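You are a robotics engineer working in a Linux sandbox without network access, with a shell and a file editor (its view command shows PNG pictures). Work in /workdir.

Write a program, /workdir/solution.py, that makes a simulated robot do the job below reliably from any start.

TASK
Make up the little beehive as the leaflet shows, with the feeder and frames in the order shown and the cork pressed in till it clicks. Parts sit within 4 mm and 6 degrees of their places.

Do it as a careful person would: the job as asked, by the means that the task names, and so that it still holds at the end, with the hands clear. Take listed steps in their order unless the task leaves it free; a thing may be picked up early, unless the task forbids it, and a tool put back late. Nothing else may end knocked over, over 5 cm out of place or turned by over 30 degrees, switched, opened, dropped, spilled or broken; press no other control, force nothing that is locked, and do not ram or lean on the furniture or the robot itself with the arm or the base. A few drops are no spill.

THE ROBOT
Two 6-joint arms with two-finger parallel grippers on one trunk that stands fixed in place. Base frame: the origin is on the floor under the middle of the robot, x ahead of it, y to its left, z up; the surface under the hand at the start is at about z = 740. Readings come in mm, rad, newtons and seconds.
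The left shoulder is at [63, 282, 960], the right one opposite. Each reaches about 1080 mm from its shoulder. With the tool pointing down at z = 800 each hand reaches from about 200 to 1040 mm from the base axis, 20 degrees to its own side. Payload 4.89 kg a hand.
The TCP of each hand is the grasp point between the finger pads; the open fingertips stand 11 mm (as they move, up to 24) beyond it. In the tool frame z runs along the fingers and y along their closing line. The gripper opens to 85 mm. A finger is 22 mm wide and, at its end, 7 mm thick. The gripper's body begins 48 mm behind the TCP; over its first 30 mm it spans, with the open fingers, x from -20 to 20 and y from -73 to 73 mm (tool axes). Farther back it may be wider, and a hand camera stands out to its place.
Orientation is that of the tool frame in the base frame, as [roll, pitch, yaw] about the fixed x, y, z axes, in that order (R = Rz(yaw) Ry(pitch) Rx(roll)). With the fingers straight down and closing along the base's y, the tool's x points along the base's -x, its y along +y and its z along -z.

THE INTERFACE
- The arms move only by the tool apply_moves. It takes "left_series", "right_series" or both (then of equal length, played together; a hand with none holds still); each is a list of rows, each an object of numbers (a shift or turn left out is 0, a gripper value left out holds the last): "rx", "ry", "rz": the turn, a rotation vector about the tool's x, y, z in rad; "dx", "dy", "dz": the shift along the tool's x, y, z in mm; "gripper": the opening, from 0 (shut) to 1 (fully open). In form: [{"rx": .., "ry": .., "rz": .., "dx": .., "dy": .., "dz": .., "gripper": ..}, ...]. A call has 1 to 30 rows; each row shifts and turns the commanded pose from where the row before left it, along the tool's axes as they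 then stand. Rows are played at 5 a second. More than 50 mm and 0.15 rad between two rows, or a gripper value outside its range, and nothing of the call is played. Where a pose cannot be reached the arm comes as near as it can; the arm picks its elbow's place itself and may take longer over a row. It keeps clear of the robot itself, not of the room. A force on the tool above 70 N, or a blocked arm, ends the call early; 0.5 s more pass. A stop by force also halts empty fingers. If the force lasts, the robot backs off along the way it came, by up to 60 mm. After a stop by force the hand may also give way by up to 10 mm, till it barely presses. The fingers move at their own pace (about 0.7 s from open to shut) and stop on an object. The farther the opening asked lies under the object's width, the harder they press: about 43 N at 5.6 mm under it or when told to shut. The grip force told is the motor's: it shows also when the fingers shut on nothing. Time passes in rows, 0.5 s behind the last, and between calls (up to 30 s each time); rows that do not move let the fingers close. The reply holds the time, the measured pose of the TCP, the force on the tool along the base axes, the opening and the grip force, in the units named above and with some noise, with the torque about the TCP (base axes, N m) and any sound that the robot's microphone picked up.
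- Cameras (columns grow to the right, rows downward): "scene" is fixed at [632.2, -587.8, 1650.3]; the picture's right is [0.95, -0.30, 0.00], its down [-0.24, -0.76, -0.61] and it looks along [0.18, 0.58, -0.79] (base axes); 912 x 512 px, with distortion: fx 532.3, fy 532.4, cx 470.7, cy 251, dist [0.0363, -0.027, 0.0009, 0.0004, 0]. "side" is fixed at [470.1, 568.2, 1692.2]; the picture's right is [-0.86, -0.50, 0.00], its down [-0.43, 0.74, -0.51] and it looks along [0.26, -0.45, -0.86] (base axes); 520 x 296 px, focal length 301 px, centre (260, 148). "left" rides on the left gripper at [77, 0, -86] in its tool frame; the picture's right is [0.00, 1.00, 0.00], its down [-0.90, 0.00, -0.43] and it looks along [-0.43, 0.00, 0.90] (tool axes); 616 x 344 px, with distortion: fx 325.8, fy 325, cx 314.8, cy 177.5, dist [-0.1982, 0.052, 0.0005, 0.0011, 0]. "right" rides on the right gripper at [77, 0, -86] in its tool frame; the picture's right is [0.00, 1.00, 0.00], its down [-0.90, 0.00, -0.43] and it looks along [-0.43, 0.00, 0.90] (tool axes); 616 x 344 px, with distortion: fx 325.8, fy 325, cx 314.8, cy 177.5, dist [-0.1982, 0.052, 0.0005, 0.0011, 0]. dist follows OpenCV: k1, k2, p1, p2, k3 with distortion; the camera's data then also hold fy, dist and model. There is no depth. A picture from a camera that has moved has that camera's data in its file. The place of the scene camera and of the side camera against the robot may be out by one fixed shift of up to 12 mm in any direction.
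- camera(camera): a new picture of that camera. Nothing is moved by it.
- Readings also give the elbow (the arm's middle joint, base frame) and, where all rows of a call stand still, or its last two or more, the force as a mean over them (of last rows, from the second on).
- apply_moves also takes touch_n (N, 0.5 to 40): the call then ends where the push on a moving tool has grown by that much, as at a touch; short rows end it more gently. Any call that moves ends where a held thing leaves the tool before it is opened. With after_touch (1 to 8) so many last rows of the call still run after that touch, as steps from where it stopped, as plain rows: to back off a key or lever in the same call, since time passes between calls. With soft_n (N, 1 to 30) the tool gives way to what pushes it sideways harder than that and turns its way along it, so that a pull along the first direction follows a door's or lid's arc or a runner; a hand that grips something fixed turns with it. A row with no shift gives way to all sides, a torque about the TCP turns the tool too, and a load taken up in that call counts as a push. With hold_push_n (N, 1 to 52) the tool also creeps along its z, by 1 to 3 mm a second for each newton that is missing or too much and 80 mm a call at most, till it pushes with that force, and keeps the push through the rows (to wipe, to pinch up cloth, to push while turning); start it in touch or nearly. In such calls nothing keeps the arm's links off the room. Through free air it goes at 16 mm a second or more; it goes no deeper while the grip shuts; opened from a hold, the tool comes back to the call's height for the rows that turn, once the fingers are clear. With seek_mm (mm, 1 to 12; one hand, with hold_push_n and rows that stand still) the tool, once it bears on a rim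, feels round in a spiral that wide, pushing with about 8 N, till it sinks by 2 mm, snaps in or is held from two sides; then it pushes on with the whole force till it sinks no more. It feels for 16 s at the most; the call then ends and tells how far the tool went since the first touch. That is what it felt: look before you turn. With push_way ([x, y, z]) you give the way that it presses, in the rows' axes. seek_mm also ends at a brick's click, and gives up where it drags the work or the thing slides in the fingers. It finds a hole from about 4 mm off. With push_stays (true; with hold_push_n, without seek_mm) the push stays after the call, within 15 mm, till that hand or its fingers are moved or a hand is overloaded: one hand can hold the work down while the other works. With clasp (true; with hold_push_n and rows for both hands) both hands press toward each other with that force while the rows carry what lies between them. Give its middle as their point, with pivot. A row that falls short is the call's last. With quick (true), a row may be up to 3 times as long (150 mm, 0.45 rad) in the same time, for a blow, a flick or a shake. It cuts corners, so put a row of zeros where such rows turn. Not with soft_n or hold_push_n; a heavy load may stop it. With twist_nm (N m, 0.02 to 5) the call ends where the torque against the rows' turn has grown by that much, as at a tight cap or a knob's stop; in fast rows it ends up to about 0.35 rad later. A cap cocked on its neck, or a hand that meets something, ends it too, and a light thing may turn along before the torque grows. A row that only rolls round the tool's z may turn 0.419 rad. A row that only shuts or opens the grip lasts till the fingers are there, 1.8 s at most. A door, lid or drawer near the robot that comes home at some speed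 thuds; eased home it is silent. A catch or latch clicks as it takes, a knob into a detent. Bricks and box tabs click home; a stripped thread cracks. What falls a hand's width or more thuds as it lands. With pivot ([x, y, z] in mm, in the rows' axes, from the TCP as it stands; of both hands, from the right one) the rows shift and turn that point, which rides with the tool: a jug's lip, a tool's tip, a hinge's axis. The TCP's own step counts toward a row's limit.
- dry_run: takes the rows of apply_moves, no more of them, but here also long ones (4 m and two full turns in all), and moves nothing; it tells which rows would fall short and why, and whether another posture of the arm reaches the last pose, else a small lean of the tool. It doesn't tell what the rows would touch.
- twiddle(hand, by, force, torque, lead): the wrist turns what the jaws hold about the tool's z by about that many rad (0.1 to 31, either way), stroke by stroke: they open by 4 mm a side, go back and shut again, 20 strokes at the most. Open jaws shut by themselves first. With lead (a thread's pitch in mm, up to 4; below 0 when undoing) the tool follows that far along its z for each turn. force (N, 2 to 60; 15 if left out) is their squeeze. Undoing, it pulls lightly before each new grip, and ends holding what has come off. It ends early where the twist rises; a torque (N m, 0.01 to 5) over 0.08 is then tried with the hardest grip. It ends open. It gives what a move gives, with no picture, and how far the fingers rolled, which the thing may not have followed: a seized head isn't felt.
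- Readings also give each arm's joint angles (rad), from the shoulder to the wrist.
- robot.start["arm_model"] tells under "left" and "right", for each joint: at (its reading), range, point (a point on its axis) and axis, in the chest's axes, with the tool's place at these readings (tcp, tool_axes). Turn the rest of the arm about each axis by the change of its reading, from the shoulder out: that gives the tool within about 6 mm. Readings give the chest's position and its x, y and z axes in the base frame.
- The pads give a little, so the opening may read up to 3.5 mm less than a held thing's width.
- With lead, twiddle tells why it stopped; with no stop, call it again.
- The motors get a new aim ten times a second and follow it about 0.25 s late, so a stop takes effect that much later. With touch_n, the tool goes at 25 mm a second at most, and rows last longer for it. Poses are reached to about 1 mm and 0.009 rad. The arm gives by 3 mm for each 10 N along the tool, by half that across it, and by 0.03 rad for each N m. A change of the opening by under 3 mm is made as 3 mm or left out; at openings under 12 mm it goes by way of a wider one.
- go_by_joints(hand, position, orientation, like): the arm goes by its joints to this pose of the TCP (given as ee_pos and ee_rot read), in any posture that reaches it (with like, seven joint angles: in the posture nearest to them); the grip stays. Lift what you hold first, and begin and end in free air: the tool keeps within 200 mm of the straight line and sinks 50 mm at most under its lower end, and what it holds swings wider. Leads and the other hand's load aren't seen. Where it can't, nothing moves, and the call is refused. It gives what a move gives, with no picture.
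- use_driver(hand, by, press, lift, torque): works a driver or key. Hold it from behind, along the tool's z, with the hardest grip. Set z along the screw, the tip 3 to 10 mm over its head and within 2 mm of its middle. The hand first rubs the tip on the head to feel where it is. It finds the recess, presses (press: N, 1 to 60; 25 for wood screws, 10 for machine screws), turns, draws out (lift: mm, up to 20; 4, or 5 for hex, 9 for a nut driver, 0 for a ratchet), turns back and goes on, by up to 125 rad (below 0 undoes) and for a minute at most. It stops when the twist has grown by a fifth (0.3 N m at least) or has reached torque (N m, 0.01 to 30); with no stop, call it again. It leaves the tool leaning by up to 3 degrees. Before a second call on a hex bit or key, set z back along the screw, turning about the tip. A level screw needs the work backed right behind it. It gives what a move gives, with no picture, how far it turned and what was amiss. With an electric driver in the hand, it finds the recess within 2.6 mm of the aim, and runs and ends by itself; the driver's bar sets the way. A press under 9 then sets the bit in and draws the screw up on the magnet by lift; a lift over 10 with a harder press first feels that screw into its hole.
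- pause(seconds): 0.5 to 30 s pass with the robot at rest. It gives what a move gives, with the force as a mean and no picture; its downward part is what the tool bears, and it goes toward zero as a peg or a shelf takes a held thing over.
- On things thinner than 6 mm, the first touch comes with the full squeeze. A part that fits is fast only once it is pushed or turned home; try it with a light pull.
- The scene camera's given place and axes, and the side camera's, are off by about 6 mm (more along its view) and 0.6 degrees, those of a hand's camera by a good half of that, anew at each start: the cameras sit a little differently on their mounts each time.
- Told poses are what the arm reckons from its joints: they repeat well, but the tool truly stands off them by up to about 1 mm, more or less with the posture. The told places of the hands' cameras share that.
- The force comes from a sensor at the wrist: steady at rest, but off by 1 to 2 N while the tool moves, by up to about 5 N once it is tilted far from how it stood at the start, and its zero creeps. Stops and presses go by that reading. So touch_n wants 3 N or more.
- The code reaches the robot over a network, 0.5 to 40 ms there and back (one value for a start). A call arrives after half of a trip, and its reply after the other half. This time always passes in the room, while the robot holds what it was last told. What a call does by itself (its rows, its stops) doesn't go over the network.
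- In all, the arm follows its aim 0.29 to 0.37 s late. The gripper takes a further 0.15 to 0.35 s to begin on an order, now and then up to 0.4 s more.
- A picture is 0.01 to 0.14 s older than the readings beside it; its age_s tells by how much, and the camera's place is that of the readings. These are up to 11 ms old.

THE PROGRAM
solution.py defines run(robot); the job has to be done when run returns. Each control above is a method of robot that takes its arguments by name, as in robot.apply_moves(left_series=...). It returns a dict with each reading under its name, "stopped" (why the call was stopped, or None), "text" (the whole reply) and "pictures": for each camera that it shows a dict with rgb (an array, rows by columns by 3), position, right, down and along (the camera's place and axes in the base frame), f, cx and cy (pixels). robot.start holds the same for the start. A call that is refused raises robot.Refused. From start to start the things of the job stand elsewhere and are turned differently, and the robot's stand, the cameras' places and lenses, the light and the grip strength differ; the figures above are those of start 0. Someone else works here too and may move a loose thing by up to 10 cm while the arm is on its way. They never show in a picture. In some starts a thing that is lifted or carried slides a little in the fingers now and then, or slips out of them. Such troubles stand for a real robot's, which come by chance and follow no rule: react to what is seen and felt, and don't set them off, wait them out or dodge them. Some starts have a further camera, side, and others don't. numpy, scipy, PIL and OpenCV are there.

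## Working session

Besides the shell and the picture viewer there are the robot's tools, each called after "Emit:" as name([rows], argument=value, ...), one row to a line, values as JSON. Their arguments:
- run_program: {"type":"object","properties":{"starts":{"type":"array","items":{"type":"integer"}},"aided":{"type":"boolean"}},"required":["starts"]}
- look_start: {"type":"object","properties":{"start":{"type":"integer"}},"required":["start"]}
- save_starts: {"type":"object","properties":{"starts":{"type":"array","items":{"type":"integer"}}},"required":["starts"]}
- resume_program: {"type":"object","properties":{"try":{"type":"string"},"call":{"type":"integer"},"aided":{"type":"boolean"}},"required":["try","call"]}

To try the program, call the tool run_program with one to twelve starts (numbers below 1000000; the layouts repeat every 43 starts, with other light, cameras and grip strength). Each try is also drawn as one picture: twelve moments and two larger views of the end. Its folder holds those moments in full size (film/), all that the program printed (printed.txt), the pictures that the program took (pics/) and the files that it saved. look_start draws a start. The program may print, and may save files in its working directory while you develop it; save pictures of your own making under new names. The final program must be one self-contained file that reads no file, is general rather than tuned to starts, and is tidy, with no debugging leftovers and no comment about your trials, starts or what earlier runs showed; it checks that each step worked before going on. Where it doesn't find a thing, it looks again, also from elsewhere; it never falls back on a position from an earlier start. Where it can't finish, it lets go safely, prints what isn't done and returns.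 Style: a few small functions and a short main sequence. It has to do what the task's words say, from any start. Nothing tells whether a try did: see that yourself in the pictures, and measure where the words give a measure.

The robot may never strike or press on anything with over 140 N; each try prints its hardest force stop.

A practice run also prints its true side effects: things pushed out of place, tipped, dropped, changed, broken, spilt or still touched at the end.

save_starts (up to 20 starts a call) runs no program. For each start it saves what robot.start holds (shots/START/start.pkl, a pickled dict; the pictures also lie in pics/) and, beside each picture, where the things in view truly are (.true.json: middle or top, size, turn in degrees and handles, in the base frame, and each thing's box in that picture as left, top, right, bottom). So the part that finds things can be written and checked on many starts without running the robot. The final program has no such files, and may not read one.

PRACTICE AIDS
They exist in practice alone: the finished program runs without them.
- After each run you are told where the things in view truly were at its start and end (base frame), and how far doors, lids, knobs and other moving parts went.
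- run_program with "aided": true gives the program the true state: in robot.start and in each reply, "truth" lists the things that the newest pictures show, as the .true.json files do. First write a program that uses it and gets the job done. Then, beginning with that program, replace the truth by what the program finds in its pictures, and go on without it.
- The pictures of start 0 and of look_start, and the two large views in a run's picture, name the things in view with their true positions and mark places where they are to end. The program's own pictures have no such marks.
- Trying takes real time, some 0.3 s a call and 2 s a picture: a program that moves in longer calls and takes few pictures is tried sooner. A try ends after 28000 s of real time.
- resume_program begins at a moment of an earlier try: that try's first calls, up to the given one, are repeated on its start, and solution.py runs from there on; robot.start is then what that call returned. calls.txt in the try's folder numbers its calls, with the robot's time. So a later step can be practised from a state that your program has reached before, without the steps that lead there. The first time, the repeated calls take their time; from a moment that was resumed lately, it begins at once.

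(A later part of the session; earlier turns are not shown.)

```bash
cd /workdir; cat src/e_see.py src/f_fit.py
```

```text
# ---------------------------------------------------------------- pictures

# Each colour as log red and log blue over green, how far these stray, and its range of log green.
COLOURS = {"pine": (0.18, -0.32, 0.05, 4.95, 6), "steel": (0.08, -0.12, 0.12, 4, 6), "red": (0.78, -0.26, 0.15, 4, 6),
           "green": (-0.33, -0.22, 0.12, 4, 6), "white": (0.05, -0.07, 0.06, 4.9, 6), "grey": (0.05, -0.07, 0.06, 4.6, 6),
           "brown": (0.34, -0.34, 0.05, 4.45, 4.9), "yellow": (0.15, -0.6, 0.08, 4.9, 6), "cork": (0.27, -0.38, 0.04, 4.85, 6),
           "comb": (0.22, -0.4, 0.15, 3, 6)}


def tint(shades):
    return shades - shades[..., 1:2]


def likeness(shades, colour, doubt):
    """From 0 to 1: how much these log colours look like the named one."""
    red, blue, stray, dark, bright = COLOURS[colour]
    off = np.sum((tint(shades) - np.float32([red, 0, blue])) ** 2, -1) / (stray ** 2 + doubt ** 2)
    return np.exp(-0.5 * (off + ((shades[..., 1] - shades[..., 1].clip(dark, bright)) / 0.2) ** 2))


def clearness(contrast):
    return np.clip((contrast - 0.05) / 0.15, 0, 1) * (0.6 + np.minimum(contrast, 0.4))


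def sample(image, pixels):
    pixels = pixels.astype(np.float32)
    return cv2.remap(image, pixels[..., 0], pixels[..., 1], cv2.INTER_LINEAR, borderValue=0)


class Thing:
    """A part or an obstacle, and where it is believed to be."""

    def __init__(self, name, shape, T=None):
        self.name, self.shape, self.pose = name, shape, T
        self.leeway, self.axes = LEVEL, np.eye(3)

    @property
    def middle(self):
        return apply(self.pose, self.shape.middle)

    @property
    def pivot(self):
        """The frame in which the thing's leeway is given."""
        return np.r_[np.c_[self.axes, self.middle], [[0, 0, 0, 1]]]

    def nudge(self, x):
        self.pose = self.pivot @ twist(x) @ inv(self.pivot) @ self.pose

    def hides(self, eye, points):
        rays, to = unit(points - eye), self.middle - eye
        near = (to @ to - np.maximum(rays @ to, 0) ** 2) < self.shape.radius ** 2
        if near.any():
            back = inv(self.pose)
            near[near] = self.shape.hides(apply(back, eye), apply(back, points[near]))
        return near


class Lens:
    """What has been learnt about a hand camera: its error on the mount and its colour cast."""

    def __init__(self):
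        self.mount, self.leeway, self.cast, self.doubt = np.eye(4), MOUNT, np.zeros(3, np.float32), 0.07

    def nudge(self, x):
        self.mount = self.mount @ twist(x)


class View:
    """One picture of a hand camera, with the fingers masked out."""

    def __init__(self, picture, lens, tool, opening):
        self.lens, self.tool, self.told = lens, tool, np.eye(4)
        axes = np.array([picture["right"], picture["down"], picture["along"]]).T
        self.told[:3, :3], self.told[:3, 3] = Rotation.from_matrix(axes).as_matrix(), picture["position"]
        self.focal = np.array([picture["f"], picture.get("fy", picture["f"])])
        self.centre = np.array([picture["cx"], picture["cy"]]) - 0.5
        self.distortion = picture.get("dist", np.zeros(5))
        self.image = np.log(cv2.GaussianBlur(picture["rgb"].astype(np.float32), (0, 0), 0.6) + 25)
        fingers = np.zeros(self.image.shape[:2], np.uint8)
        for solid in gripper(round(opening)).solids["black"][:6]:
            cv2.fillConvexPoly(fingers, cv2.convexHull(self.project(apply(tool, solid)).astype(np.int32)), 1)
        self.free = 1 - cv2.dilate(fingers, np.ones((9, 9))).astype(np.float32)

    @property
    def pose(self):
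        return self.told @ self.lens.mount

    def project(self, points):
        q = apply(inv(self.pose), points)
        x, y = (q[..., i] / np.maximum(q[..., 2], 1) for i in (0, 1))
        k1, k2, p1, p2, k3 = self.distortion
        r = np.minimum(x * x + y * y, 3)
        bulge = 1 + r * (k1 + r * (k2 + r * k3))
        return self.centre + self.focal * np.stack([x * bulge + 2 * p1 * x * y + p2 * (r + 2 * x * x),
                                                    y * bulge + 2 * p2 * x * y + p1 * (r + 2 * y * y)], -1)

    def shows(self, points, others):
        """The indices of the points that lie in the picture and behind none of the other things."""
        seen = np.flatnonzero(sample(self.free, self.project(points)[None])[0] > 0.99) if len(points) else []
        for other in others:
            if len(seen):
                seen = seen[~other.hides(self.pose[:3, 3], points[seen])]
        return seen

    def skin(self, thing, others):
        """The log colours that the picture has on the thing, and the colours due there."""
        points, colours = thing.shape.seen_skin(apply(inv(thing.pose), self.pose[:3, 3]), thing.pose[2, :3])
        points = apply(thing.pose, points)
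        seen = self.shows(points, others)
        if not len(seen):
            return np.zeros((0, 3)), colours[:0]
        return sample(self.image, self.project(points[seen])[None])[0] - self.lens.cast, colours[seen]


class Edges:
    """A thing's edge points in one view, with the picture's contrast along their normals."""

    def __init__(self, view, thing, others, reach):
        edges = thing.shape.seen_edges(apply(inv(thing.pose), view.pose[:3, 3]))
        edges = edges[view.shows(apply(thing.pose, edges[:, 0]), others)]
        self.view, self.thing, self.reach, self.count = view, thing, reach, len(edges)
        if not self.count:
            return
        points = apply(thing.pose, edges[:, 0])
        pixels = view.project(points)
        along = unit(view.project(apply(thing.pose, edges[:, 0] + edges[:, 1])) - pixels)
        normal = along[:, ::-1] * (1, -1)
        self.steps = np.arange(-reach - 1, reach + 1.1, 0.5)
        line = pixels[:, None] + normal[:, None] * self.steps[:, None]
        shades = sum(sample(view.image, line + k * along[:, None]) for k in (-1.5, 0, 1.5)) / 3
        free = sample(view.free, line) > 0.99
        self.contrast = norm(shades[:, 4:] - shades[:, :-4], axis=2) * (free[:, 4:] & free[:, :-4])
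        self.steps = self.steps[2:-2]
        pull = np.stack([np.sum(normal * (view.project(points + 0.1 * e) - pixels), 1) for e in np.eye(3)], 1) / 0.1
        self.by_thing = self.rates(thing.pivot, points, pull)
        self.by_mount = -self.rates(view.pose, points, pull)

    @staticmethod
    def rates(frame, points, pull):
        """How many pixels each edge point moves for a twist in the frame."""
        pull = pull @ frame[:3, :3]
        return np.c_[pull, np.cross(apply(inv(frame), points), pull)]

    def peaks(self):
        """How far off each point the likeliest edge lies, and how clear that edge is."""
        a, b, c = self.contrast[:, :-2], self.contrast[:, 1:-1], self.contrast[:, 2:]
        offsets = self.steps[1:-1] + 0.25 * np.clip((a - c) / (a - 2 * b + c - 1e-6), -1, 1)
        clear = clearness(b) * (b >= a) * (b > c) * (a * c > 0)
        best = np.arange(self.count), (clear * np.exp(-(offsets / self.reach) ** 2)).argmax(1)
        return offsets[best], clear[best]


# ---------------------------------------------------------------- fitting models to pictures

def leeway(shift, height, tilt, turn):
    """How far a pose may be off, as the spread of a twist."""
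    return np.r_[shift, shift, height, np.radians([tilt, tilt, turn])]


LEVEL = leeway(12, 0.02, 0.01, 6)
LOOSE = leeway(10, 6, 5, 6)
MOUNT = leeway(3, 4, 0.5, 0.5)


def edges_of(things, views, scene, reach):
    found = (Edges(view, thing, [other for other in scene if other is not thing], reach)
             for thing in things for view in views)
    return [edges for edges in found if edges.count]


def adjust(things, views, scene, reaches, lenses=()):
    """Moves the things, and the given cameras on their mounts, till the models' edges lie on the pictures'."""
    unknowns = [*things, *lenses]
    spread = np.concatenate([u.leeway for u in unknowns])
    moved = np.concatenate([np.zeros(6) for _ in things] + [untwist(lens.mount) for lens in lenses])
    for reach in reaches:
        rates, offsets, clear = [np.zeros((0, len(spread)))], [[]], [[]]
        for edges in edges_of(things, views, scene, reach):
            rates.append(np.hstack([edges.by_thing * (u is edges.thing) + edges.by_mount * (u is edges.view.lens)
                                    for u in unknowns]))
            for column, values in zip((offsets, clear), edges.peaks()):
                column.append(values)
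        rates, offsets, clear = map(np.concatenate, (rates, offsets, clear))
        step = np.zeros(len(spread))
        for _ in range(5):
            weighted = rates.T * clear / (1 + (3 * (offsets - rates @ step) / reach) ** 2)
            step = np.linalg.solve(weighted @ rates + np.diag(4 / spread ** 2), weighted @ offsets - 4 * moved / spread ** 2)
        moved += step
        for unknown, x in zip(unknowns, step.reshape(-1, 6)):
            unknown.nudge(x)


def lock_on(thing, views, scene, reach=14):
    """Moves the thing, within its leeway, to where most of its edges meet edges of the pictures."""
    found = edges_of([thing], views, scene, reach)
    if not found:
        return
    every = sum(edges.count for edges in found) // 700 + 1
    rates = np.vstack([edges.by_thing for edges in found])[::every]
    clear = clearness(np.vstack([edges.contrast for edges in found])[::every])
    clear = np.pad(np.maximum(clear - clear.mean(1, keepdims=True), 0), ((0, 0), (1, 1)))
    best, chance = np.zeros((1, 6)), np.random.default_rng(0)
    for share in (1, 0.5, 0.3, 0.15, 0.08):
        trials = np.vstack([best, best[chance.integers(len(best), size=1200)]
                            + share * thing.leeway * chance.normal(size=(1200, 6))])
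        cells = (2 * (rates @ trials.T + reach) + 1.5).clip(0, clear.shape[1] - 1).astype(int)
        scores = np.take_along_axis(clear, cells, 1).mean(0) - 0.002 * np.sum((trials / thing.leeway) ** 2, 1)
        best = trials[np.argsort(-scores)[:int(8 + 40 * share)]]
    thing.nudge(best[0])


def agreement(thing, views, scene):
    """From 0 to 1: how well the pictures bear out the thing's edges and colours where it is believed to be."""
    hits, likes = [np.zeros(8)], [np.zeros(2)]
    for edges in edges_of([thing], views, scene, 3):
        offsets, clear = edges.peaks()
        hits.append(clear * np.exp(-(offsets / 1.3) ** 2))
        shades, colours = edges.view.skin(thing, [other for other in scene if other is not thing])
        likes += [likeness(shades[colours == c], c, edges.view.lens.doubt) for c in set(colours)]
    return np.sqrt(np.concatenate(hits).mean() * np.concatenate(likes).mean())


class Maps:
    """The pictures laid onto level planes: how edges run there and which colours show."""
    CELL = 4.0

    def __init__(self, views, low, high):
        self.views, self.layers = views, {}
        self.grid = np.mgrid[low[0]:high[0]:self.CELL, low[1]:high[1]:self.CELL].transpose(1, 2, 0)

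    def layer(self, height, colour):
        if (height, colour) not in self.layers:
            total, weight = 0, 0.3
            for view in self.views:
                pixels = view.project(np.dstack([self.grid, np.full(self.grid.shape[:2], height)]))
                shades = cv2.GaussianBlur(sample(view.image, pixels), (3, 3), 0.6) - view.lens.cast
                seen = cv2.erode(np.floor(sample(view.free, pixels)), np.ones((5, 5)))
                dx, dy = np.gradient(shades, axis=(0, 1))
                run = np.stack([dx * dx - dy * dy, 2 * dx * dy]).sum(3) / (np.sum(dx * dx + dy * dy, 2) + 0.02)
                total = total + seen * np.stack([*run, likeness(shades, colour, view.lens.doubt)])
                weight = weight + seen
            self.layers[height, colour] = [cv2.GaussianBlur(m, (3, 3), 0.7) for m in total / weight]
        return self.layers[height, colour]

    def search(self, shape, stance, turns, count):
        """The likeliest poses of a shape that stands so, but anywhere and turned by any of these."""
        eye = apply(inv(stance), 1e4 * UP)
        edges, (skin, colours) = shape.seen_edges(eye), shape.seen_skin(eye, stance[2, :3])
        colour = max(set(colours), key=list(colours).count)
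        points, runs = apply(stance, edges[:, 0]), edges[:, 1] @ stance[:3, :3].T
        levels = np.where(abs(runs[:, 2]) < 0.1, points[:, 2].round(), np.nan)
        heights = sorted(set(levels[levels > 0]), key=lambda h: -np.sum(levels == h))[:3]
        pick = np.flatnonzero(np.isin(levels, heights))
        pick = pick[::len(pick) // 70 + 1]
        skin = apply(stance, skin[colours == colour][::len(skin) // 30 + 1])
        pad, size = int(2 * shape.radius / self.CELL), self.grid.shape[:2]
        layers = {h: np.pad(self.layer(h, colour), ((0, 0), (pad, pad), (pad, pad))) for h in heights}

        def shifted_layer(point):
            i, j = (point[:2] / self.CELL).round().astype(int) + pad
            return layers[min(heights, key=lambda h: abs(h - point[2]))][:, i:i + size[0], j:j + size[1]]

        peaks = []
        for turn in turns:
            R = pose(rz=turn)
            across = 2 * np.radians(turn + 90) + 2 * np.arctan2(runs[pick, 1], runs[pick, 0])
            lined = sum(cv2.addWeighted(m[0], np.cos(a), m[1], np.sin(a), 0)
                        for m, a in zip(map(shifted_layer, apply(R, points[pick])), across)) / len(pick)
            score = lined * sum(shifted_layer(p)[2] for p in apply(R, skin)) / len(skin)
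            cells = np.argwhere((score == cv2.dilate(score, np.ones((7, 7)))) & (score > 0.3 * score.max()))
            peaks += [(score[i, j], *self.grid[i, j], turn) for i, j in cells]
        best = []
        for peak in sorted(peaks, reverse=True):
            if len(best) < count and all(np.abs(np.subtract(peak, b)[1:]).max() > 14 for b in best):
                best.append(peak)
        return [pose((x, y, 0), rz=turn) @ stance for _, x, y, turn in best]


def resting(shape, rx=0, ry=0, height=TABLE):
    """The stance of a shape that is turned so and lies on a level at this height."""
    T = pose(rx=rx, ry=ry) @ pose(-shape.middle)
    return shifted(T, (height - apply(T, shape.corners)[:, 2].min()) * UP)


def gap(shape, T, things):
    """About how far a shape at this pose keeps from the things."""
    least = 30.0
    for thing in things:
        if norm(apply(T, shape.middle) - thing.middle) < shape.radius + thing.shape.radius + least:
            relative = inv(thing.pose) @ T
            least = thing.shape.nearest(apply(relative, shape.points), least)
            least = shape.nearest(apply(inv(relative), thing.shape.points), least)
    return least


def best_fit(thing, guesses, views, others):
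    """Fits the thing from each guess. Gives the best agreement and its pose."""
    best = 0, None
    for guess in guesses:
        trial = Thing(thing.name, thing.shape, guess)
        trial.leeway, trial.axes = thing.leeway, thing.axes
        lock_on(trial, views, others)
        adjust([trial], views, others, (4, 3))
        score = agreement(trial, views, others)
        if score > best[0] and gap(trial.shape, trial.pose, others) > -4:
            best = score, trial.pose
    return best
```

```bash
cd /workdir; cat src/g_plan.py
```

```text
# ---------------------------------------------------------------- grasps

class Grasp:
    """A pinch on a part. hold is the tool's pose in the part's frame; a rough one only serves to move it aside."""

    def __init__(self, hold, width, play, cost, rough):
        self.hold, self.width, self.cost, self.rough = hold, width, cost, rough
        self.openings = width + 2 * play, width + play + 2, width + 4

    def at(self, hold):
        """The same pinch after the part has shifted in the fingers."""
        moved = copy(self)
        moved.hold, moved.openings = hold, list(self.openings)
        return moved


def pinches(point, axes, width, play, shifts, leans, rolls=(0,), cost=0, rough=False):
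    """Pinches whose fingertips reach down to the point. axes is the tool's turn; shifts along its x have costs."""
    for flip, (shift, dearer), lean, roll in product((0, 180), shifts.items(), leans, rolls):
        back = 11 * abs(np.sin(np.radians(lean))) + (width / 2 + 8) * abs(np.sin(np.radians(roll)))
        hold = (shifted(axes, point) @ pose(rz=flip) @ pose((shift, 0, -back), rx=roll) @ pose(ry=lean)
                @ pose((0, 0, -fingertip(width))))
        yield Grasp(hold, width + round(abs(roll) / 6), play, cost + dearer + (lean / 20) ** 2 + abs(roll) / 3,
                    rough or roll != 0)


def both_ways(*angles):
    return [0, *angles, *(-a for a in angles)]


def round_pinches(height, width, leans, **more):
    return [g for turn in range(0, 180, 15)
            for g in pinches((0, 0, height), pose(rz=turn) @ DOWN, width, 9, {0: 0}, leans, **more)]


def frame_pinches():
    """By the top bar from above or aslant, and by a lug or through the feeder's window where the frame lies flat."""
    across, bar = pose(rz=90) @ DOWN, np.array([0, 0, -5])
    found = [*pinches((0, 0, -11), across, 20, 7, {14: 0, 0: 1, -14: 2, 34: 3, -34: 4}, both_ways(10, 20, 30, 40))]
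    for roll in both_ways(16, 24, 32, 40, 48)[1:]:
        slant = across @ pose(rx=roll)
        found += pinches(bar + 9 * slant[:3, 2], slant, 22, 7, {0: 0, 30: 1, -30: 1}, both_ways(15, 30),
                         cost=4 + abs(roll) / 6, rough=True)
    for side in (1, -1):
        flat = pose(ry=-90 * side) @ pose(rz=90)
        found += pinches(bar + (-7.5 * side, 0, 0), flat, 10, 9, {73: 0, -73: 0}, both_ways(12, 24, 36),
                         both_ways(10, 20), rough=True)
        found += pinches(bar + (4 * side, 0, 0), flat, 10, 4, {0: 2, 30: 3, -30: 3}, [0], rough=True)
    return found


GRASPS = {
    BAR: [*pinches((0, 0, 2.5), DOWN, 14, 8, {40: 0, 62: 1, 0: 3, -40: 3, -62: 4, 84: 4, -84: 5},
                   both_ways(8, 16, 24, 36, 48), both_ways(12, 20, 26))],
    BODY: [g for y in (75, -75) for g in pinches((0, y, 83), DOWN, 14, 10, {0: 0}, both_ways(10, 20, 30))],
    CROWN: round_pinches(8, 44, both_ways(12, 24)),
    CORK: round_pinches(14.5, 32, both_ways(12, 24)) + round_pinches(4, 32, both_ways(24, 32, 40, 48), rough=True),
    ROOF: [*pinches((0, 0, 67), DOWN, 18, 9, {0: 0}, both_ways(10, 20, 30))],
    **dict.fromkeys((FEEDER, BROOD, HONEY), frame_pinches())}


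# ---------------------------------------------------------------- room and routes

BACK = pose((0, 0, -34))


def lowest(shape, T):
    return apply(T, shape.corners)[:, 2].min()


def room(hand, T, opening, things):
    """How far the gripper and the arm keep from the table and the things; negative also out of reach."""
    posture, shape = Posture(hand, T), gripper(round(opening))
    if not posture.fine:
        return -1
    links = [thing.shape.nearest(apply(inv(thing.pose), posture.links), 90) for thing in things]
    least = min(min([posture.links[:, 2].min() - TABLE, *links]) - 55, lowest(shape, T) - TABLE)
    return min(least, gap(shape, T, things)) if least > 0 else least


def headway(shape, T, things):
    """How high a shape must rise straight up from this pose to come clear; None if it is pinned."""
    for rise in range(8, 170, 8):
        space = gap(shape, shifted(T, rise * UP), things)
        if space < -2.5:
            return None
        if space > 14 and rise > 20:
            break
    return rise


@lru_cache(maxsize=None)
def openings(shape, grasp):
    """Those openings of a grasp at which the fingers stand clear of the part itself."""
    itself = [Thing("", shape, np.eye(4))]
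    return [w for w in grasp.openings if gap(gripper(w), grasp.hold, itself) > 0.8]


class Site:
    """A pose where a part is to be taken or left, among the other things."""

    def __init__(self, shape, T, others):
        self.shape, self.pose, self.others, self.costs = shape, T, others, {}

    @cached_property
    def rise(self):
        return headway(self.shape, self.pose, self.others)

    def opening(self, hand, grasp):
        """The opening with which the hand best comes here or leaves, and the room that it then has."""
        T = self.pose @ grasp.hold
        widths = openings(self.shape, grasp) if isinstance(grasp.openings, tuple) else grasp.openings
        options = [(w, min(room(hand, U, w, self.others) for U in (T, T @ BACK))) for w in widths]
        return max(options, key=lambda option: min(option[1], 2) + 0.01 * option[0], default=(0, -1))

    def cost(self, hand, grasp):
        """How awkward the grasp is here; infinite if there is no reach or no room for it."""
        if (hand, grasp) not in self.costs:
            T, cost = self.pose @ grasp.hold, np.inf
            if Posture(hand, T).fine and self.rise and room(hand, T, grasp.width, self.others) > 0:
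                top, space = shifted(T, self.rise * UP), self.opening(hand, grasp)[1]
                if space > 0 and min(room(hand, U, grasp.width, self.others) for U in (top, (T + top) / 2)) > 1:
                    cost = 4 / (space + 1) + 12 / Posture(hand, top).spare + max(0, abs(Posture(hand, T).roll) - 140) / 15
            self.costs[hand, grasp] = cost
        return self.costs[hand, grasp]


def outline(shape, T):
    return cv2.convexHull(apply(T, shape.corners)[:, :2].astype(np.float32))[:, 0]


def spare_sites(shape, stance, area, things):
    """Free places within the area of the table, the roomy ones near the robot first."""
    low = area.min(0) - 200
    free = np.zeros((np.ptp(area, axis=0)[::-1].astype(int) + 400) // 4, np.uint8)
    for corners, value in [(area, 1), *((outline(thing.shape, thing.pose), 0) for thing in things)]:
        cv2.fillConvexPoly(free, ((corners - low) / 4).round().astype(np.int32), value)
    space = 4 * cv2.distanceTransform(free, cv2.DIST_L2, 3).T
    spots = np.mgrid[50:len(space) - 50:6, 50:len(space.T) - 50:6].reshape(2, -1).T
    places = []
    for turn in range(0, 360, 15):
        cells = spots[:, None] + (apply(pose(rz=turn) @ stance, shape.points[::4])[:, :2] / 4).round().astype(int)
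        for (x, y), least in zip(low + 4 * spots, space[cells[..., 0], cells[..., 1]].min(1)):
            if least > 14:
                places.append((x + abs(y) / 2 - 4 * min(least, 50), pose((x, y, 0), rz=turn) @ stance))
    return [Site(shape, T, things) for _, T in sorted(places, key=lambda place: place[0])]


def climb(hand, T, height, inward):
    """Poses from T up to the height, drawn toward the shoulder by so much and as far as the reach demands."""
    poses, way, drawn = [T], unit((arm_base(hand) - T[:3, 3]) * (1, 1, 0)), 0
    for rise in np.linspace(0, height - T[2, 3], 5)[1:] if height > T[2, 3] + 1 else ():
        while drawn < 250 and Posture(hand, shifted(T, rise * UP + drawn * way)).spare < 10:
            drawn += 8
        poses.append(shifted(T, rise * UP + drawn * way))
    return poses[::1 if drawn else 4] + [shifted(poses[-1], inward * way)] * (inward > 0)


def route(hand, A, B, opening, things, load=None):
    """The stops on a clear way from A over the tops of the things to B, as a list to above B and one down to it."""
    hanging = [(gripper(round(opening)), np.eye(4))] + ([(load.shape, inv(load.hold))] if load else [])
    ceiling = max(apply(t.pose, t.shape.corners)[:, 2].max() for t in things if t.shape is not LEAFLET) + 25

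    def space(T):
        return min([room(hand, T, opening, things)] + [min(gap(shape, T @ offset, things), lowest(shape, T @ offset) - TABLE)
                                                       for shape, offset in hanging[1:]])

    least = min(4, space(A) - 0.8, space(B) - 0.8)
    for extra, inward in sorted(product((0, 40, 100, 180), (0, 50, 120, 220)), key=sum):
        up, down = (climb(hand, T, T[2, 3] + ceiling + extra - min(lowest(shape, T @ offset) for shape, offset in hanging),
                          inward) for T in (A, B))
        if all(Posture(hand, T).spare > 0 and space(T) > least for T in through(hand, up + down[::-1], 24)):
            return up[1:] + down[-1:], down[-2::-1]
    return None


# ---------------------------------------------------------------- choosing the next move

class Job:
    """One pick and place. targets() gives the sites that would do; a final job ends in the hive."""

    def __init__(self, part, hand, grasp, source, targets, final, cost):
        self.part, self.hand, self.grasp, self.source = part, hand, grasp, source
        self.targets, self.final, self.cost = targets, final, cost


def picks(part, source, rough):
    """The best few ways to take the part at the source, as (cost, hand, grasp)."""
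    found = []
    for grasp in sorted(GRASPS[part.shape], key=lambda g: g.cost):
        if len(found) > 11 and grasp.cost > min(way[0] for way in found):
            break
        for hand in SIDE if rough or not grasp.rough else ():
            cost = grasp.cost + source.cost(hand, grasp) + 3 * part.failed.count((hand, grasp))
            found += [(cost, hand, grasp)] * bool(cost < np.inf)
    return sorted(found, key=lambda way: way[0])


def direct_job(part, source, goals):
    best = None
    for grasp in sorted(GRASPS[part.shape], key=lambda g: g.cost):
        if best and grasp.cost > best.cost - 1:
            break
        for hand in SIDE if not grasp.rough else ():
            cost = grasp.cost + source.cost(hand, grasp) + 3 * part.failed.count((hand, grasp))
            if cost < (best.cost if best else np.inf):
                order = sorted(goals, key=lambda goal: goal.cost(hand, grasp))
                cost += order[0].cost(hand, grasp)
                if cost < (best.cost if best else np.inf):
                    best = Job(part, hand, grasp, source, order.copy, True, cost)
    return best


def aside_job(part, source, area, helps):
    """A job that takes the part to a spare place of which helps() approves; upright if that can be done."""
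    ways = picks(part, source, True)[:8]
    lying = [resting(part.shape, ry=90)] * bool(source.pose[2, 2] < 0.5)
    for stance in [resting(part.shape), *lying] if ways else ():
        sites, helpful = spare_sites(part.shape, stance, area, source.others)[:1200], lru_cache(None)(helps)
        for cost, hand, grasp in ways:
            def targets(hand=hand, grasp=grasp):
                return (site for site in sites if site.cost(hand, grasp) < 3 and helpful(site))
            if next(targets(), None):
                return Job(part, hand, grasp, source, targets, False, cost + 4)
    return None


def next_job(part, goal_poses, things, loose, area):
    """The part's way into the hive, or a move that opens that way: of itself, or of a part that hinders."""
    def site(thing, T, *without):
        return Site(thing.shape, T, [other for other in things if other is not thing and other not in without])

    def easy(spare):
        job = direct_job(part, spare, goals)
        return job and job.cost < 8

    source, goals = site(part, part.pose), [site(part, T) for T in goal_poses]
    job = direct_job(part, source, goals)
    if not job or job.cost > 9:
        job = min(filter(None, [job, aside_job(part, source, area, easy)]), key=lambda j: j.cost, default=None)
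    if job and job.cost < 22:
        return job
    for other in sorted(loose, key=lambda other: norm(other.middle - part.middle))[1:5]:
        freed = site(part, part.pose, other)
        for cost, hand, grasp in picks(part, freed, True)[:1]:
            def away(spare):
                return Site(part.shape, part.pose, freed.others + [Thing("", other.shape, spare.pose)]).cost(hand, grasp) < cost + 1
            clearing = cost < 16 and aside_job(other, site(other, other.pose), area, away)
            if clearing:
                return clearing
    return job
```

```bash
cd /workdir; cat dev.py t6.py t9.py t10.py t11.py collect_tail.py; cat o1.txt o2.txt; cat base1.py
```

```text
import pickle,sys,glob,time
for _f in sorted(glob.glob('/workdir/src/[a-y]_*.py')): exec(compile(open(_f).read(),_f,'exec'))
SH={'hive floor':(FLOOR,(0,-16.75,26)),'hive body':(BODY,(0,0,57.5)),'crown board':(CROWN,(0,0,11.5)),'hive roof':(ROOF,(0,0,42)),'entrance bar':(BAR,(0,0,8)),'cork stopper':(CORK,(0,0,13.3)),'honey frame':(HONEY,(0,0,-48.5)),'brood frame':(BROOD,(0,0,-48.5)),'frame feeder':(FEEDER,(0,0,-47.5)),'frame holder':(HOLDER,(0,0,53.5)),'hive leaflet':(LEAFLET,(0,96,132))}
RUN9=(0,2,5,9,12,19,26,27,36,38,41,60)
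def true_things(truth):
    truth=[dict(t,name='hive leaflet') if 'leaflet' in t['name'] else t for t in truth]
    out=[]
    for t in truth:
        if t['name'] in SH:
            s,c=SH[t['name']]; T=pose(t['centre'],rz=t['yaw'])@pose(-np.array(c))
            if ('frame' not in t['name'] or 'holder' in t['name']) and abs(T[2,3]-740)<3: T[2,3]=740
            th=Thing(t['name'],s,T); th.t=t; out.append(th)
    return out
def load9(s):
    D=pickle.load(open(f'/workdir/runs/009_start{s}/views.pkl','rb'))
    lens={h:Lens() for h in SIDE}
    V=[View(d['pic'],lens[d['hand']],d['tool'],d['opening']) for d in D]
    for v,d in zip(V,D): v.rgb=d['pic']['rgb']; v.hand=d['hand']
    return V,lens,list({(t['name'],tuple(t['centre'])):t for d in D for t in d['truth']}.values())
def draw(view,things,sc=2,mask=True):
    rgb=np.clip(np.exp(view.image)-25,0,255).astype(np.uint8)
    im=cv2.resize(rgb[:,:,::-1],None,fx=sc,fy=sc,interpolation=cv2.INTER_CUBIC)
    things=[t for t in things if t.pose is not None]
    for th in things:
        e=th.shape.seen_edges(apply(inv(th.pose),view.pose[:3,3])); P=apply(th.pose,e[:,0])
        P=P[view.shows(P,[o for o in things if o is not th])]
        for u in view.project(P): cv2.circle(im,tuple(((u+.5)*sc-.5).round().astype(int).tolist()),1 if sc>1.2 else 0,(255,0,255),-1)
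    if mask:
        c,_=cv2.findContours(cv2.resize((view.free<.5).astype(np.uint8),None,fx=sc,fy=sc),cv2.RETR_LIST,cv2.CHAIN_APPROX_SIMPLE); cv2.drawContours(im,c,-1,(0,255,0),1)
    return im
def montage(ims,cols,path='/workdir/pics/a.png'):
    ims=list(ims)
    while len(ims)%cols: ims.append(ims[0]*0)
    cv2.imwrite(path,np.vstack([np.hstack(ims[k:k+cols]) for k in range(0,len(ims),cols)]))
def tw(T):
    x=untwist(T); return np.r_[x[:3],np.degrees(x[3:])].round(2)
np.set_printoptions(suppress=True,linewidth=200)
def load9c(s):
    V,lens,tr=load9(s); cal,ps=pickle.load(open('/workdir/cal9.pkl','rb'))[s]
    for h in lens: lens[h].mount=cal[h]
    th=true_things(tr)
    for t in th:
        for n,T in ps:
            if n==t.name: t.pose=T
    return V,lens,th
from truth import truth
def layout(s):
    tr=truth(s)
    if not any(t['name']=='frame holder' for t in tr):
        b=[t for t in tr if t['name']=='brood frame']; c=np.mean([t['centre'] for t in b],0)
        tr.append(dict(name='frame holder',centre=[c[0],c[1],793.5],yaw=b[0]['yaw'],tilt=0))
    th=true_things(tr)
    for t in th:
        if t.t['tilt']:
            c=[pose(t.t['centre'],ry=sg*t.t['tilt'],rz=t.t['yaw']+k)@pose(-t.shape.middle) for k in(0,180) for sg in(1,)] if t.t['tilt']>45 else [pose(t.t['centre'],rx=sg*t.t['tilt'],rz=t.t['yaw'])@pose(-t.shape.middle) for sg in(1,-1)]
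            t.alt=c; t.pose=max(c,key=lambda T:gap(t.shape,T,[o for o in th if o is not t]))
    return th
COL={'pine':(120,190,230),'steel':(160,160,160),'red':(40,40,220),'green':(90,160,60),'white':(240,240,240),'grey':(170,170,170),'brown':(40,70,110),'yellow':(40,220,240),'comb':(40,140,160),'cork':(70,130,190),'black':(30,30,30)}
def topview(things,centre,half=260,sc=1.15,label=''):
    n=int(2*half*sc); im=np.full((n,n,3),70,np.uint8); px=lambda P:np.c_[(centre[1]+half-P[:,1])*sc,(centre[0]+half-P[:,0])*sc].astype(np.int32)
    S=[(apply(t.pose,s),c) for t in things for c,g in t.shape.solids.items() for s in g]
    for P,c in sorted(S,key=lambda x:x[0][:,2].max()):
        h=cv2.convexHull(px(P)); 
        if c!='black': cv2.fillConvexPoly(im,h,COL[c])
        cv2.polylines(im,[h],True,(255,0,255) if c=='black' else (0,0,0),1)
    cv2.putText(im,label,(5,22),0,.8,(0,255,255),2); return im
from dev import *
def err(ts,T):
    t=min(ts,key=lambda t:norm(apply(T,t.shape.middle)-t.middle))
    d=apply(T,t.shape.middle)-t.middle; y=heading(T[:3,1])-heading(t.pose[:3,1]); m=360 if t.name in('hive floor','hive leaflet') else 180
    return round(norm(d)),round((y+m/2)%m-m/2),round(angle(T[:3,2],UP))
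def uniq(sc):
    o=[]
    for a,T in sc:
        if a and all(norm(T[:3,3]-U[:3,3])>6 for _,U in o): o.append((a,T))
    return o
for s in map(int,sys.argv[1:]) if sys.argv[1:] else RUN9:
    V,lens,tr=load9(s); th={}
    for t in true_things(tr): th.setdefault(t.name,[]).append(t)
    S=[V[i] for i in(0,1,2,3,7,8,9,10)]
    maps=Maps(S,(380,-700),(1300,700)); found=[]; line=[]
    for n in('hive body','hive roof','hive floor','frame holder','crown board'):
        me=Thing(n,SH[n][0])
        G=maps.search(me.shape,resting(me.shape),range(0,360 if n=='hive floor' else 180,4),4)
        sc,me.pose=best_fit(me,G,S,found); found.append(me); line.append((round(sc,2),err(th[n],me.pose)[:2]))
    adjust(found,S,found,(8,6,4,3,2),list(lens.values()))
    print(s,line)
    for l in lens.values():
        sk=[v.skin(found[2],found[:2]+found[3:]) for v in S if v.lens is l]
        a=np.vstack([x[c=='pine'] for x,c in sk]); l.cast=(np.median(tint(a),0)-[.18,0,-.32]).astype(np.float32); l.doubt=.02
    maps=Maps(S,(380,-700),(1300,700)); holder=found[3]
    slots=[holder.pose@pose((44*k,0,109)) for k in range(-2,3)]
    for n in('hive leaflet','honey frame','honey frame','brood frame','brood frame','frame feeder','entrance bar','cork stopper'):
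        me=Thing(n,SH[n][0]); t0=time.time()
        if n=='hive leaflet': G=[g@pose((k,0,0)) for g in maps.search(me.shape,resting(me.shape),range(-180,0,3),1) for k in range(-180,181,24)]
        elif n=='cork stopper': G=maps.search(me.shape,resting(me.shape),[0],6)
        elif n=='entrance bar': G=maps.search(me.shape,resting(me.shape),range(0,180,3),4)
        else:
            G=[g for g in slots if gap(me.shape,g,found)>-4]+maps.search(me.shape,resting(me.shape),range(0,180,4),3)+maps.search(me.shape,resting(me.shape,ry=90),range(0,360,5),3)
            me.leeway=LOOSE
        sc=sorted([best_fit(me,[g],S,found) for g in G],key=lambda x:-x[0])
        if not (n in('honey frame','brood frame') and found[-1].name==n): print('    ',n[:9],[(round(a,2),err(th[n],T) if n in th else T[:2,3].round()) for a,T in uniq(sc) if a][:4],round(time.time()-t0,1))
        me.pose=sc[0][1]
        if me.pose is not None: found.append(me)
from dev import *
leaf=pickle.load(open('leaf.pkl','rb'))
def scene(s):
    th=layout(s); T=leaf[s].copy(); h=[t for t in th if t.name=='frame holder'][0]
    T[0,3]=max(T[0,3],h.pose[0,3]+145)
    while gap(LEAFLET,T,th)<10: T[0,3]+=4
    if s in RUN9:
        L=[t for t in true_things(load9(s)[2]) if t.name=='hive leaflet']
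        if L: T=L[0].pose
    if s in RUN9:
        f=[t for t in th if t.name=='frame feeder'][0]
        if f.t['tilt']:
            V,_,_=load9c(s); f.leeway=LOOSE; f.pose=best_fit(f,f.alt,V,[t for t in th if t is not f])[1]
    return th+[Thing('leaflet',LEAFLET,T)]
ORDER=[('entrance bar',(0,-75,23)),('hive body',(0,0,39)),('frame feeder',(-76,0,150)),('brood frame',(0,0,150)),('brood frame',(38,0,150)),('honey frame',(-38,0,150)),('honey frame',(76,0,150)),('crown board',(0,0,154)),('cork stopper',(0,0,165)),('hive roof',(0,0,154))]
def desc(plan,src):
    c,h,g,t=plan; T=src.pose@g.hold
    return f"{h[0]}{c:.0f}/l{angle(T[:3,2],-UP):.0f}{'R' if g.rough else ''}"
if __name__=='__main__':
  for s in list(map(int,sys.argv[1:])) or range(43):
    t0=time.time(); th=scene(s); fl=[t for t in th if t.name=='hive floor'][0]; done=[]; o=[]
    area=cv2.convexHull(np.vstack([outline(t.shape,t.pose) for t in th if t.shape is not LEAFLET]))[:,0]
    tool={h:tool_pose((380,540*SIDE[h],1120),0) for h in SIDE}
    for n,p in ORDER:
        part=[t for t in th if t.name==n and t not in done][0]; others=[t for t in th if t is not part]
        goals=[Site(part.shape,fl.pose@pose(p,rz=a),others) for a in range(0,360,30 if part.shape is CORK else 180)]
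        src=Site(part.shape,part.pose,others); plan=cheapest(src,goals,False); txt=''
        if plan[0]>14:
            ok=[(g.cost+src.cost(h,g),h,g) for g in GRASPS[part.shape] for h in SIDE if src.cost(h,g)<np.inf]
            txt=f'[{len(ok)} picks, direct {plan[0]:.0f}]'; k=0
            if ok:
              ok.sort(key=lambda x:x[0]); sites=spare_sites(part.shape,resting(part.shape),area,others); txt+=f'{len(sites)}sites'; hit=False
              for c1,h1,g1 in ok[:6]:
                for k,site in enumerate(sites[:1500]):
                  if site.cost(h1,g1)<6:
                    second=cheapest(site,goals,False)
                    if second[0]<12: hit=True; break
                if hit: txt+=desc((c1,h1,g1,0),src)+f'>#{k}{site.pose[:2,3].round()}>'; plan=second; src=site; break
        if plan[1]:
            c,h,g,t=plan; part.hold=g.hold
            r1=route(h,tool[h],src.pose@g.hold@pose((0,0,-BACK)),src.opening(h,g)[0],others+[Thing('',part.shape,src.pose)])
            r2=route(h,shifted(src.pose@g.hold,src.rise*UP),shifted(t.pose@g.hold,t.rise*UP),g.width,others,part)
            txt+=desc(plan,src)+('' if r1 else ' NOROUTE1')+('' if r2 else ' NOROUTE2')
        else: txt+=f'FAIL(rise {src.rise},{goals[0].rise})'
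        if not(plan[0]<4 and len(txt)<7): o.append(n.split()[-1 if 'frame' not in n or 'feeder' in n else 0]+':'+txt)
        part.pose=goals[0].pose; done.append(part)
    print(s,f'{time.time()-t0:.0f}s',' '.join(o),flush=True)
from t9 import *
s=int(sys.argv[1]); th=scene(s); fl=[t for t in th if t.name=='hive floor'][0]
for n,p in ORDER:
    if sys.argv[2] in n: break
    [t for t in th if t.name==n][0].pose=fl.pose@pose(p)
for n in sys.argv[2:]:
    part=[t for t in th if n in t.name][0]; others=[t for t in th if t is not part]; src=Site(part.shape,part.pose,others)
    rows=[]
    for g in GRASPS[part.shape]:
        for h in SIDE:
            T=part.pose@g.hold; P=Posture(h,T); sh=gripper(g.width+4)
            rows.append((round(P.spare),round(Posture(h,shifted(T,src.rise*UP)).spare),h,round(angle(T[:3,2],-UP)),round(g.cost),g.rough,round(P.roll),'table',round(lowest(sh,T)-740,1),'self',round(gap(sh,T,[part]),1),'grip',min((round(gap(sh,T,[o])),o.name) for o in others),'link',min((round(o.shape.nearest(apply(inv(o.pose),P.links),99)-55),o.name) for o in others),round(P.links[:,2].min()-795)))
    rows=[r for r in rows if r[0]>-15]
    rows.sort(key=lambda r:-min(r[8],r[10],r[12][0],r[14][0],r[15],r[0]))
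    for r in rows[:5]: print(*r)
from t9 import *
def desc(j):
    T=j.source.pose@j.grasp.hold
    return f"{j.part.name.split()[-1]}:{j.hand[0]}{j.cost:.0f}/l{angle(T[:3,2],-UP):.0f}{'R' if j.grasp.rough else ''}"
for s in list(map(int,sys.argv[1:])) or range(43):
    t0=time.time(); th=scene(s); fl=[t for t in th if t.name=='hive floor'][0]; o=[]
    for t in th: t.failed=[]
    loose=[t for t in th if t.shape in GRASPS]
    area=cv2.convexHull(np.vstack([outline(t.shape,t.pose) for t in th if t.shape is not LEAFLET]))[:,0]
    for n,p in ORDER:
        part=[t for t in loose if t.name==n][0]
        goals=[fl.pose@pose(p,rz=a) for a in range(0,360,30 if part.shape is CORK else 180)]
        for k in range(5):
            j=next_job(part,goals,th,loose,area)
            if not j: o.append('FAIL:'+n); break
            t=next(iter(j.targets())); h,g=j.hand,j.grasp; j.part.hold=g.hold
            r1=route(h,tool_pose((380,540*SIDE[h],1120),0),j.source.pose@g.hold@BACK,j.source.opening(h,g)[0],th)
            r2=route(h,shifted(j.source.pose@g.hold,j.source.rise*UP),shifted(t.pose@g.hold,t.rise*UP),g.width,j.source.others,j.part)
            j.part.pose=t.pose
            r3=route(h,t.pose@g.hold@BACK,tool_pose((380,540*SIDE[h],1120),0),t.opening(h,g)[0],th)
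            if j.cost>4.5 or not j.final or not(r1 and r2 and r3): o.append(desc(j)+('' if j.final else f'>{t.pose[:3,3].round()}')+''.join(f' NOROUTE{i}' for i,r in enumerate((r1,r2,r3)) if not r))
            if j.final: break
        part.pose=goals[0]; loose.remove(part)
    print(s,f'{time.time()-t0:.0f}s',' '.join(o),flush=True)


import pickle
SIGHT = unit(np.array([-0.24, 0, 0.97]))
def view_pose(target, distance, yaw, bearing, slant):
    line = apply(pose(ry=-slant, rz=bearing), -UP)
    T = tool_pose((0,0,0), yaw)
    T = swing(apply(T, SIGHT), line) @ T
    return shifted(T, target - distance * line - apply(T, CAMERA))
def run(robot):
    st={'r':robot.start}; out=[]
    def tool(h):
        r=st['r']; return pose(r[h+'_ee_pos'],*np.degrees(r[h+'_ee_rot']))
    def go(h,*W):
        A=tool(h); P=[A]
        for B in W: P+=between(h,P[-1],B)
        rows=[dict(zip(('dx','dy','dz','rx','ry','rz'),map(float,untwist(inv(a)@b)))) for a,b in zip(P,P[1:])]+[{}]
        for i in range(0,len(rows),30): st['r']=robot.apply_moves(**{h+'_series':rows[i:i+30]})
        e=untwist(inv(W[-1])@tool(h))
        if norm(e[:3])>3: print('ERR',h,e.round(2),st['r']['stopped'])
    def snap(h,tag):
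        r=robot.camera(camera=h); out.append(dict(hand=h,tag=tag,pic=r['pictures'][h],truth=r['truth'],tool=tool(h),opening=st['r'][h+'_opening']))
    fl=[t for t in robot.start['truth'] if t['name']=='hive floor'][0]
    park=lambda h:tool_pose((380,540*SIDE[h],1120),0)
    go('right',park('right'))
    for h in('left','right'):
        s=SIDE[h]
        for (x,y),bearing,slant in(((560,380),0,6),((940,360),0,24),((880,40),-15,28),((600,40),-20,8)):
            T=view_pose(np.array([x,y*s,TABLE]),520,bearing*s,bearing*s,slant)
            print(h,T[:3,3].round(),round(Posture(h,T).spare))
            go(h,T); snap(h,'survey')
        c=np.array(fl['centre']); b=heading(c-arm_base(h))
        for d in(-90,0,90):
            for k,slant in((1,20),(.6,25),(.4,33),(.2,40)):
                T=view_pose(c,300,b+d,b+d*k,slant)
                if Posture(h,T).fine and Posture(h,T).spare>15: break
            print(h,d,k,T[:3,3].round(),round(Posture(h,T).spare))
            go(h,T); snap(h,'floor')
        go(h,park(h))
    pickle.dump(out,open('views.pkl','wb'))
0 8s bar:l17/l30R>[652.   5. 740.] FAIL:cork stopper
1 7s feeder:l4/l0>[ 589. -183.  834.]
2 6s 
3 7s 
4 4s 
5 157s stopper:r5/l0>[594. 182. 740.] frame:l5/l0>[546. -10. 836.] frame:l5/l0>[594. 326. 836.] frame:l5/l0>[546. 158. 836.] frame:l4/l0>[546. -10. 836.]
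6 6s 
7 4s 
8 6s 
9 10s feeder:l6/l12R>[594. 438. 834.]
10 15s stopper:r11/l48R>[702. 135. 740.]
11 3s stopper:r5/l24
12 5s bar:l12/l14R>[ 654. -189.  740.] feeder:l5/l10
13 9s stopper:r8/l32R>[ 589. -101.  740.]
14 7s 
15 7s 
16 4s 
17 4s bar:r15/l26R>[898. -30. 740.]
18 8s 
19 6s 
20 5s 
21 5s 
22 9s feeder:l14/l16R>[638. 141. 834.]
23 8s feeder:r5/l1R>[526. 103. 834.]
24 5s 
25 6s 
26 6s 
27 6s bar:l6/l36 feeder:l16/l42R>[697. 180. 834.]
28 5s 
29 4s feeder:l6/l30 NOROUTE1
30 3s bar:l6/l36
31 12s 
32 11s 
33 7s 
34 4s 
35 9s feeder:l5/l12R>[577. 340. 834.]
36 7s feeder:l6/l2R>[593. 183. 834.]
37 16s bar:r6/l24 stopper:l9/l32R>[641. 180. 740.] NOROUTE1
38 13s FAIL:entrance bar FAIL:frame feeder
39 7s 
40 10s 
41 5s feeder:l12/l16R>[616.  11. 834.] stopper:r6/l24
42 7s 
import numpy as np, cv2, pickle, json
from scipy.spatial.transform import Rotation as Rot
DOWN=np.diag([-1.,1,-1])
def Rz(d): return Rot.from_euler('z',d,degrees=True).as_matrix()
def Ry(d): return Rot.from_euler('y',d,degrees=True).as_matrix()
def Rx(d): return Rot.from_euler('x',d,degrees=True).as_matrix()
CAMP=np.array([77.,0,-86]); SIDE={'left':1,'right':-1}
def ik(side,p,R):
    B=np.array([60,420*side,960.]); z=R[:,2]; W=p-242.1*z-B
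    th=np.arctan2(W[1],W[0])+side*np.arcsin(134/np.hypot(W[0],W[1]))
    f=np.array([np.cos(th),np.sin(th),0]); n=np.array([-f[1],f[0],0])
    u=np.cross(z,n); u/=np.linalg.norm(u)
    w=W-100*u; d=np.hypot(w@f,w[2])
    j6=np.arctan2(R[:,1]@u,-R[:,0]@u)
    return th,j6,817-d
def swing(z):
    ax=np.cross([0,0,-1.],z); s=np.linalg.norm(ax)
    return Rot.from_rotvec(ax/max(s,1e-9)*np.arctan2(s,-z[2])).as_matrix()
def yaw_of(h,p,R):
    M=swing(R[:,2]).T@R@DOWN; y=np.arctan2(M[1,0],M[0,0]); th,j6,_=ik(SIDE[h],p,R)
    ref=th-j6
    return ref+(y-ref+np.pi)%(2*np.pi)-np.pi
def tool(yaw,lean=0,toward=0):
    z=np.array([np.sin(np.radians(lean))*np.cos(np.radians(toward)),np.sin(np.radians(lean))*np.sin(np.radians(toward)),-np.cos(np.radians(lean))])
    return swing(z)@Rz(yaw)@DOWN
class Bot:
    def __init__(s,robot):
        s.r=robot; s.last=robot.start; s.n=0
    def pose(s,h):
        return np.array(s.last[h+'_ee_pos'],float),Rot.from_euler('xyz',s.last[h+'_ee_rot']).as_matrix()
    def rows(s,h,p,R,step=45,turn=0.13,grip=None):
        p0,R0=s.pose(h); p=np.array(p,float)
        y0,y1=yaw_of(h,p0,R0),yaw_of(h,p,R)
        n=int(max(1,np.ceil(np.linalg.norm(p-p0)/step),np.ceil(np.hypot(y1-y0,1.2*np.arccos(np.clip(R0[:,2]@R[:,2],-1,1)))/turn)))
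        out=[];Rc=R0
        for i in range(1,n+1):
            z=R0[:,2]+(R[:,2]-R0[:,2])*i/n; z/=np.linalg.norm(z)
            Rn=swing(z)@Rz(np.degrees(y0+(y1-y0)*i/n))@DOWN
            d=Rc.T@(p-p0)/n; r=Rot.from_matrix(Rc.T@Rn).as_rotvec()
            row=dict(dx=d[0],dy=d[1],dz=d[2],rx=r[0],ry=r[1],rz=r[2])
            if grip is not None: row['gripper']=grip/85
            out.append({k:float(v) for k,v in row.items()}); Rc=Rn
        return out
    def move(s,h,p,R,step=45,grip=None,turn=0.13,**kw):
        p=np.array(p,float)
        rows=s.rows(h,p,R,step=step,grip=grip,turn=turn)
        for i in range(0,len(rows),30):
            s.last=s.r.apply_moves(**{h+'_series':rows[i:i+30]},**kw)
            if s.last['stopped']: print('STOP',s.last['stopped']); break
        q,Q=s.pose(h)
        print(h,'to',np.round(p),'err',np.round(q-p,1),round(np.degrees(np.linalg.norm(Rot.from_matrix(Q.T@R).as_rotvec())),2),'m%d'%ik(SIDE[h],p,R)[2],'F',s.last[h+'_ft_force'],'T',s.last[h+'_torque'],'o',s.last[h+'_opening'],'t',s.last['t'],s.last.get('sound',''))
        return s.last
    def grip(s,h,w):
        s.last=s.r.apply_moves(**{h+'_series':[{'gripper':w/85}]}); print('grip',s.last[h+'_opening'],s.last[h+'_finger_force'],s.last[h+'_ft_force']); return s.last
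    def snap(s,c,tag=''):
        r=s.r.camera(camera=c); p=r['pictures'][c]
        pickle.dump(dict(pic=p,truth=r.get('truth'),read={k:v for k,v in s.last.items() if k not in('pictures','truth')}),open(f'snap{s.n:02d}_{c}{tag}.pkl','wb')); s.n+=1
        return r
    def view(s,h,target,dist,R):
        al=R@np.array([-0.54,0,0.84]); cam=np.array(target,float)-al*dist if False else np.array(target,float)-R@np.array([-0.33,0,0.944])*dist
        p=cam-R@CAMP
        th,j6,m=ik(SIDE[h],p,R)
        if m<3 or abs(j6)>3.0: print('skip',m,j6); return
        s.move(h,p,R); return s.snap(h)
```

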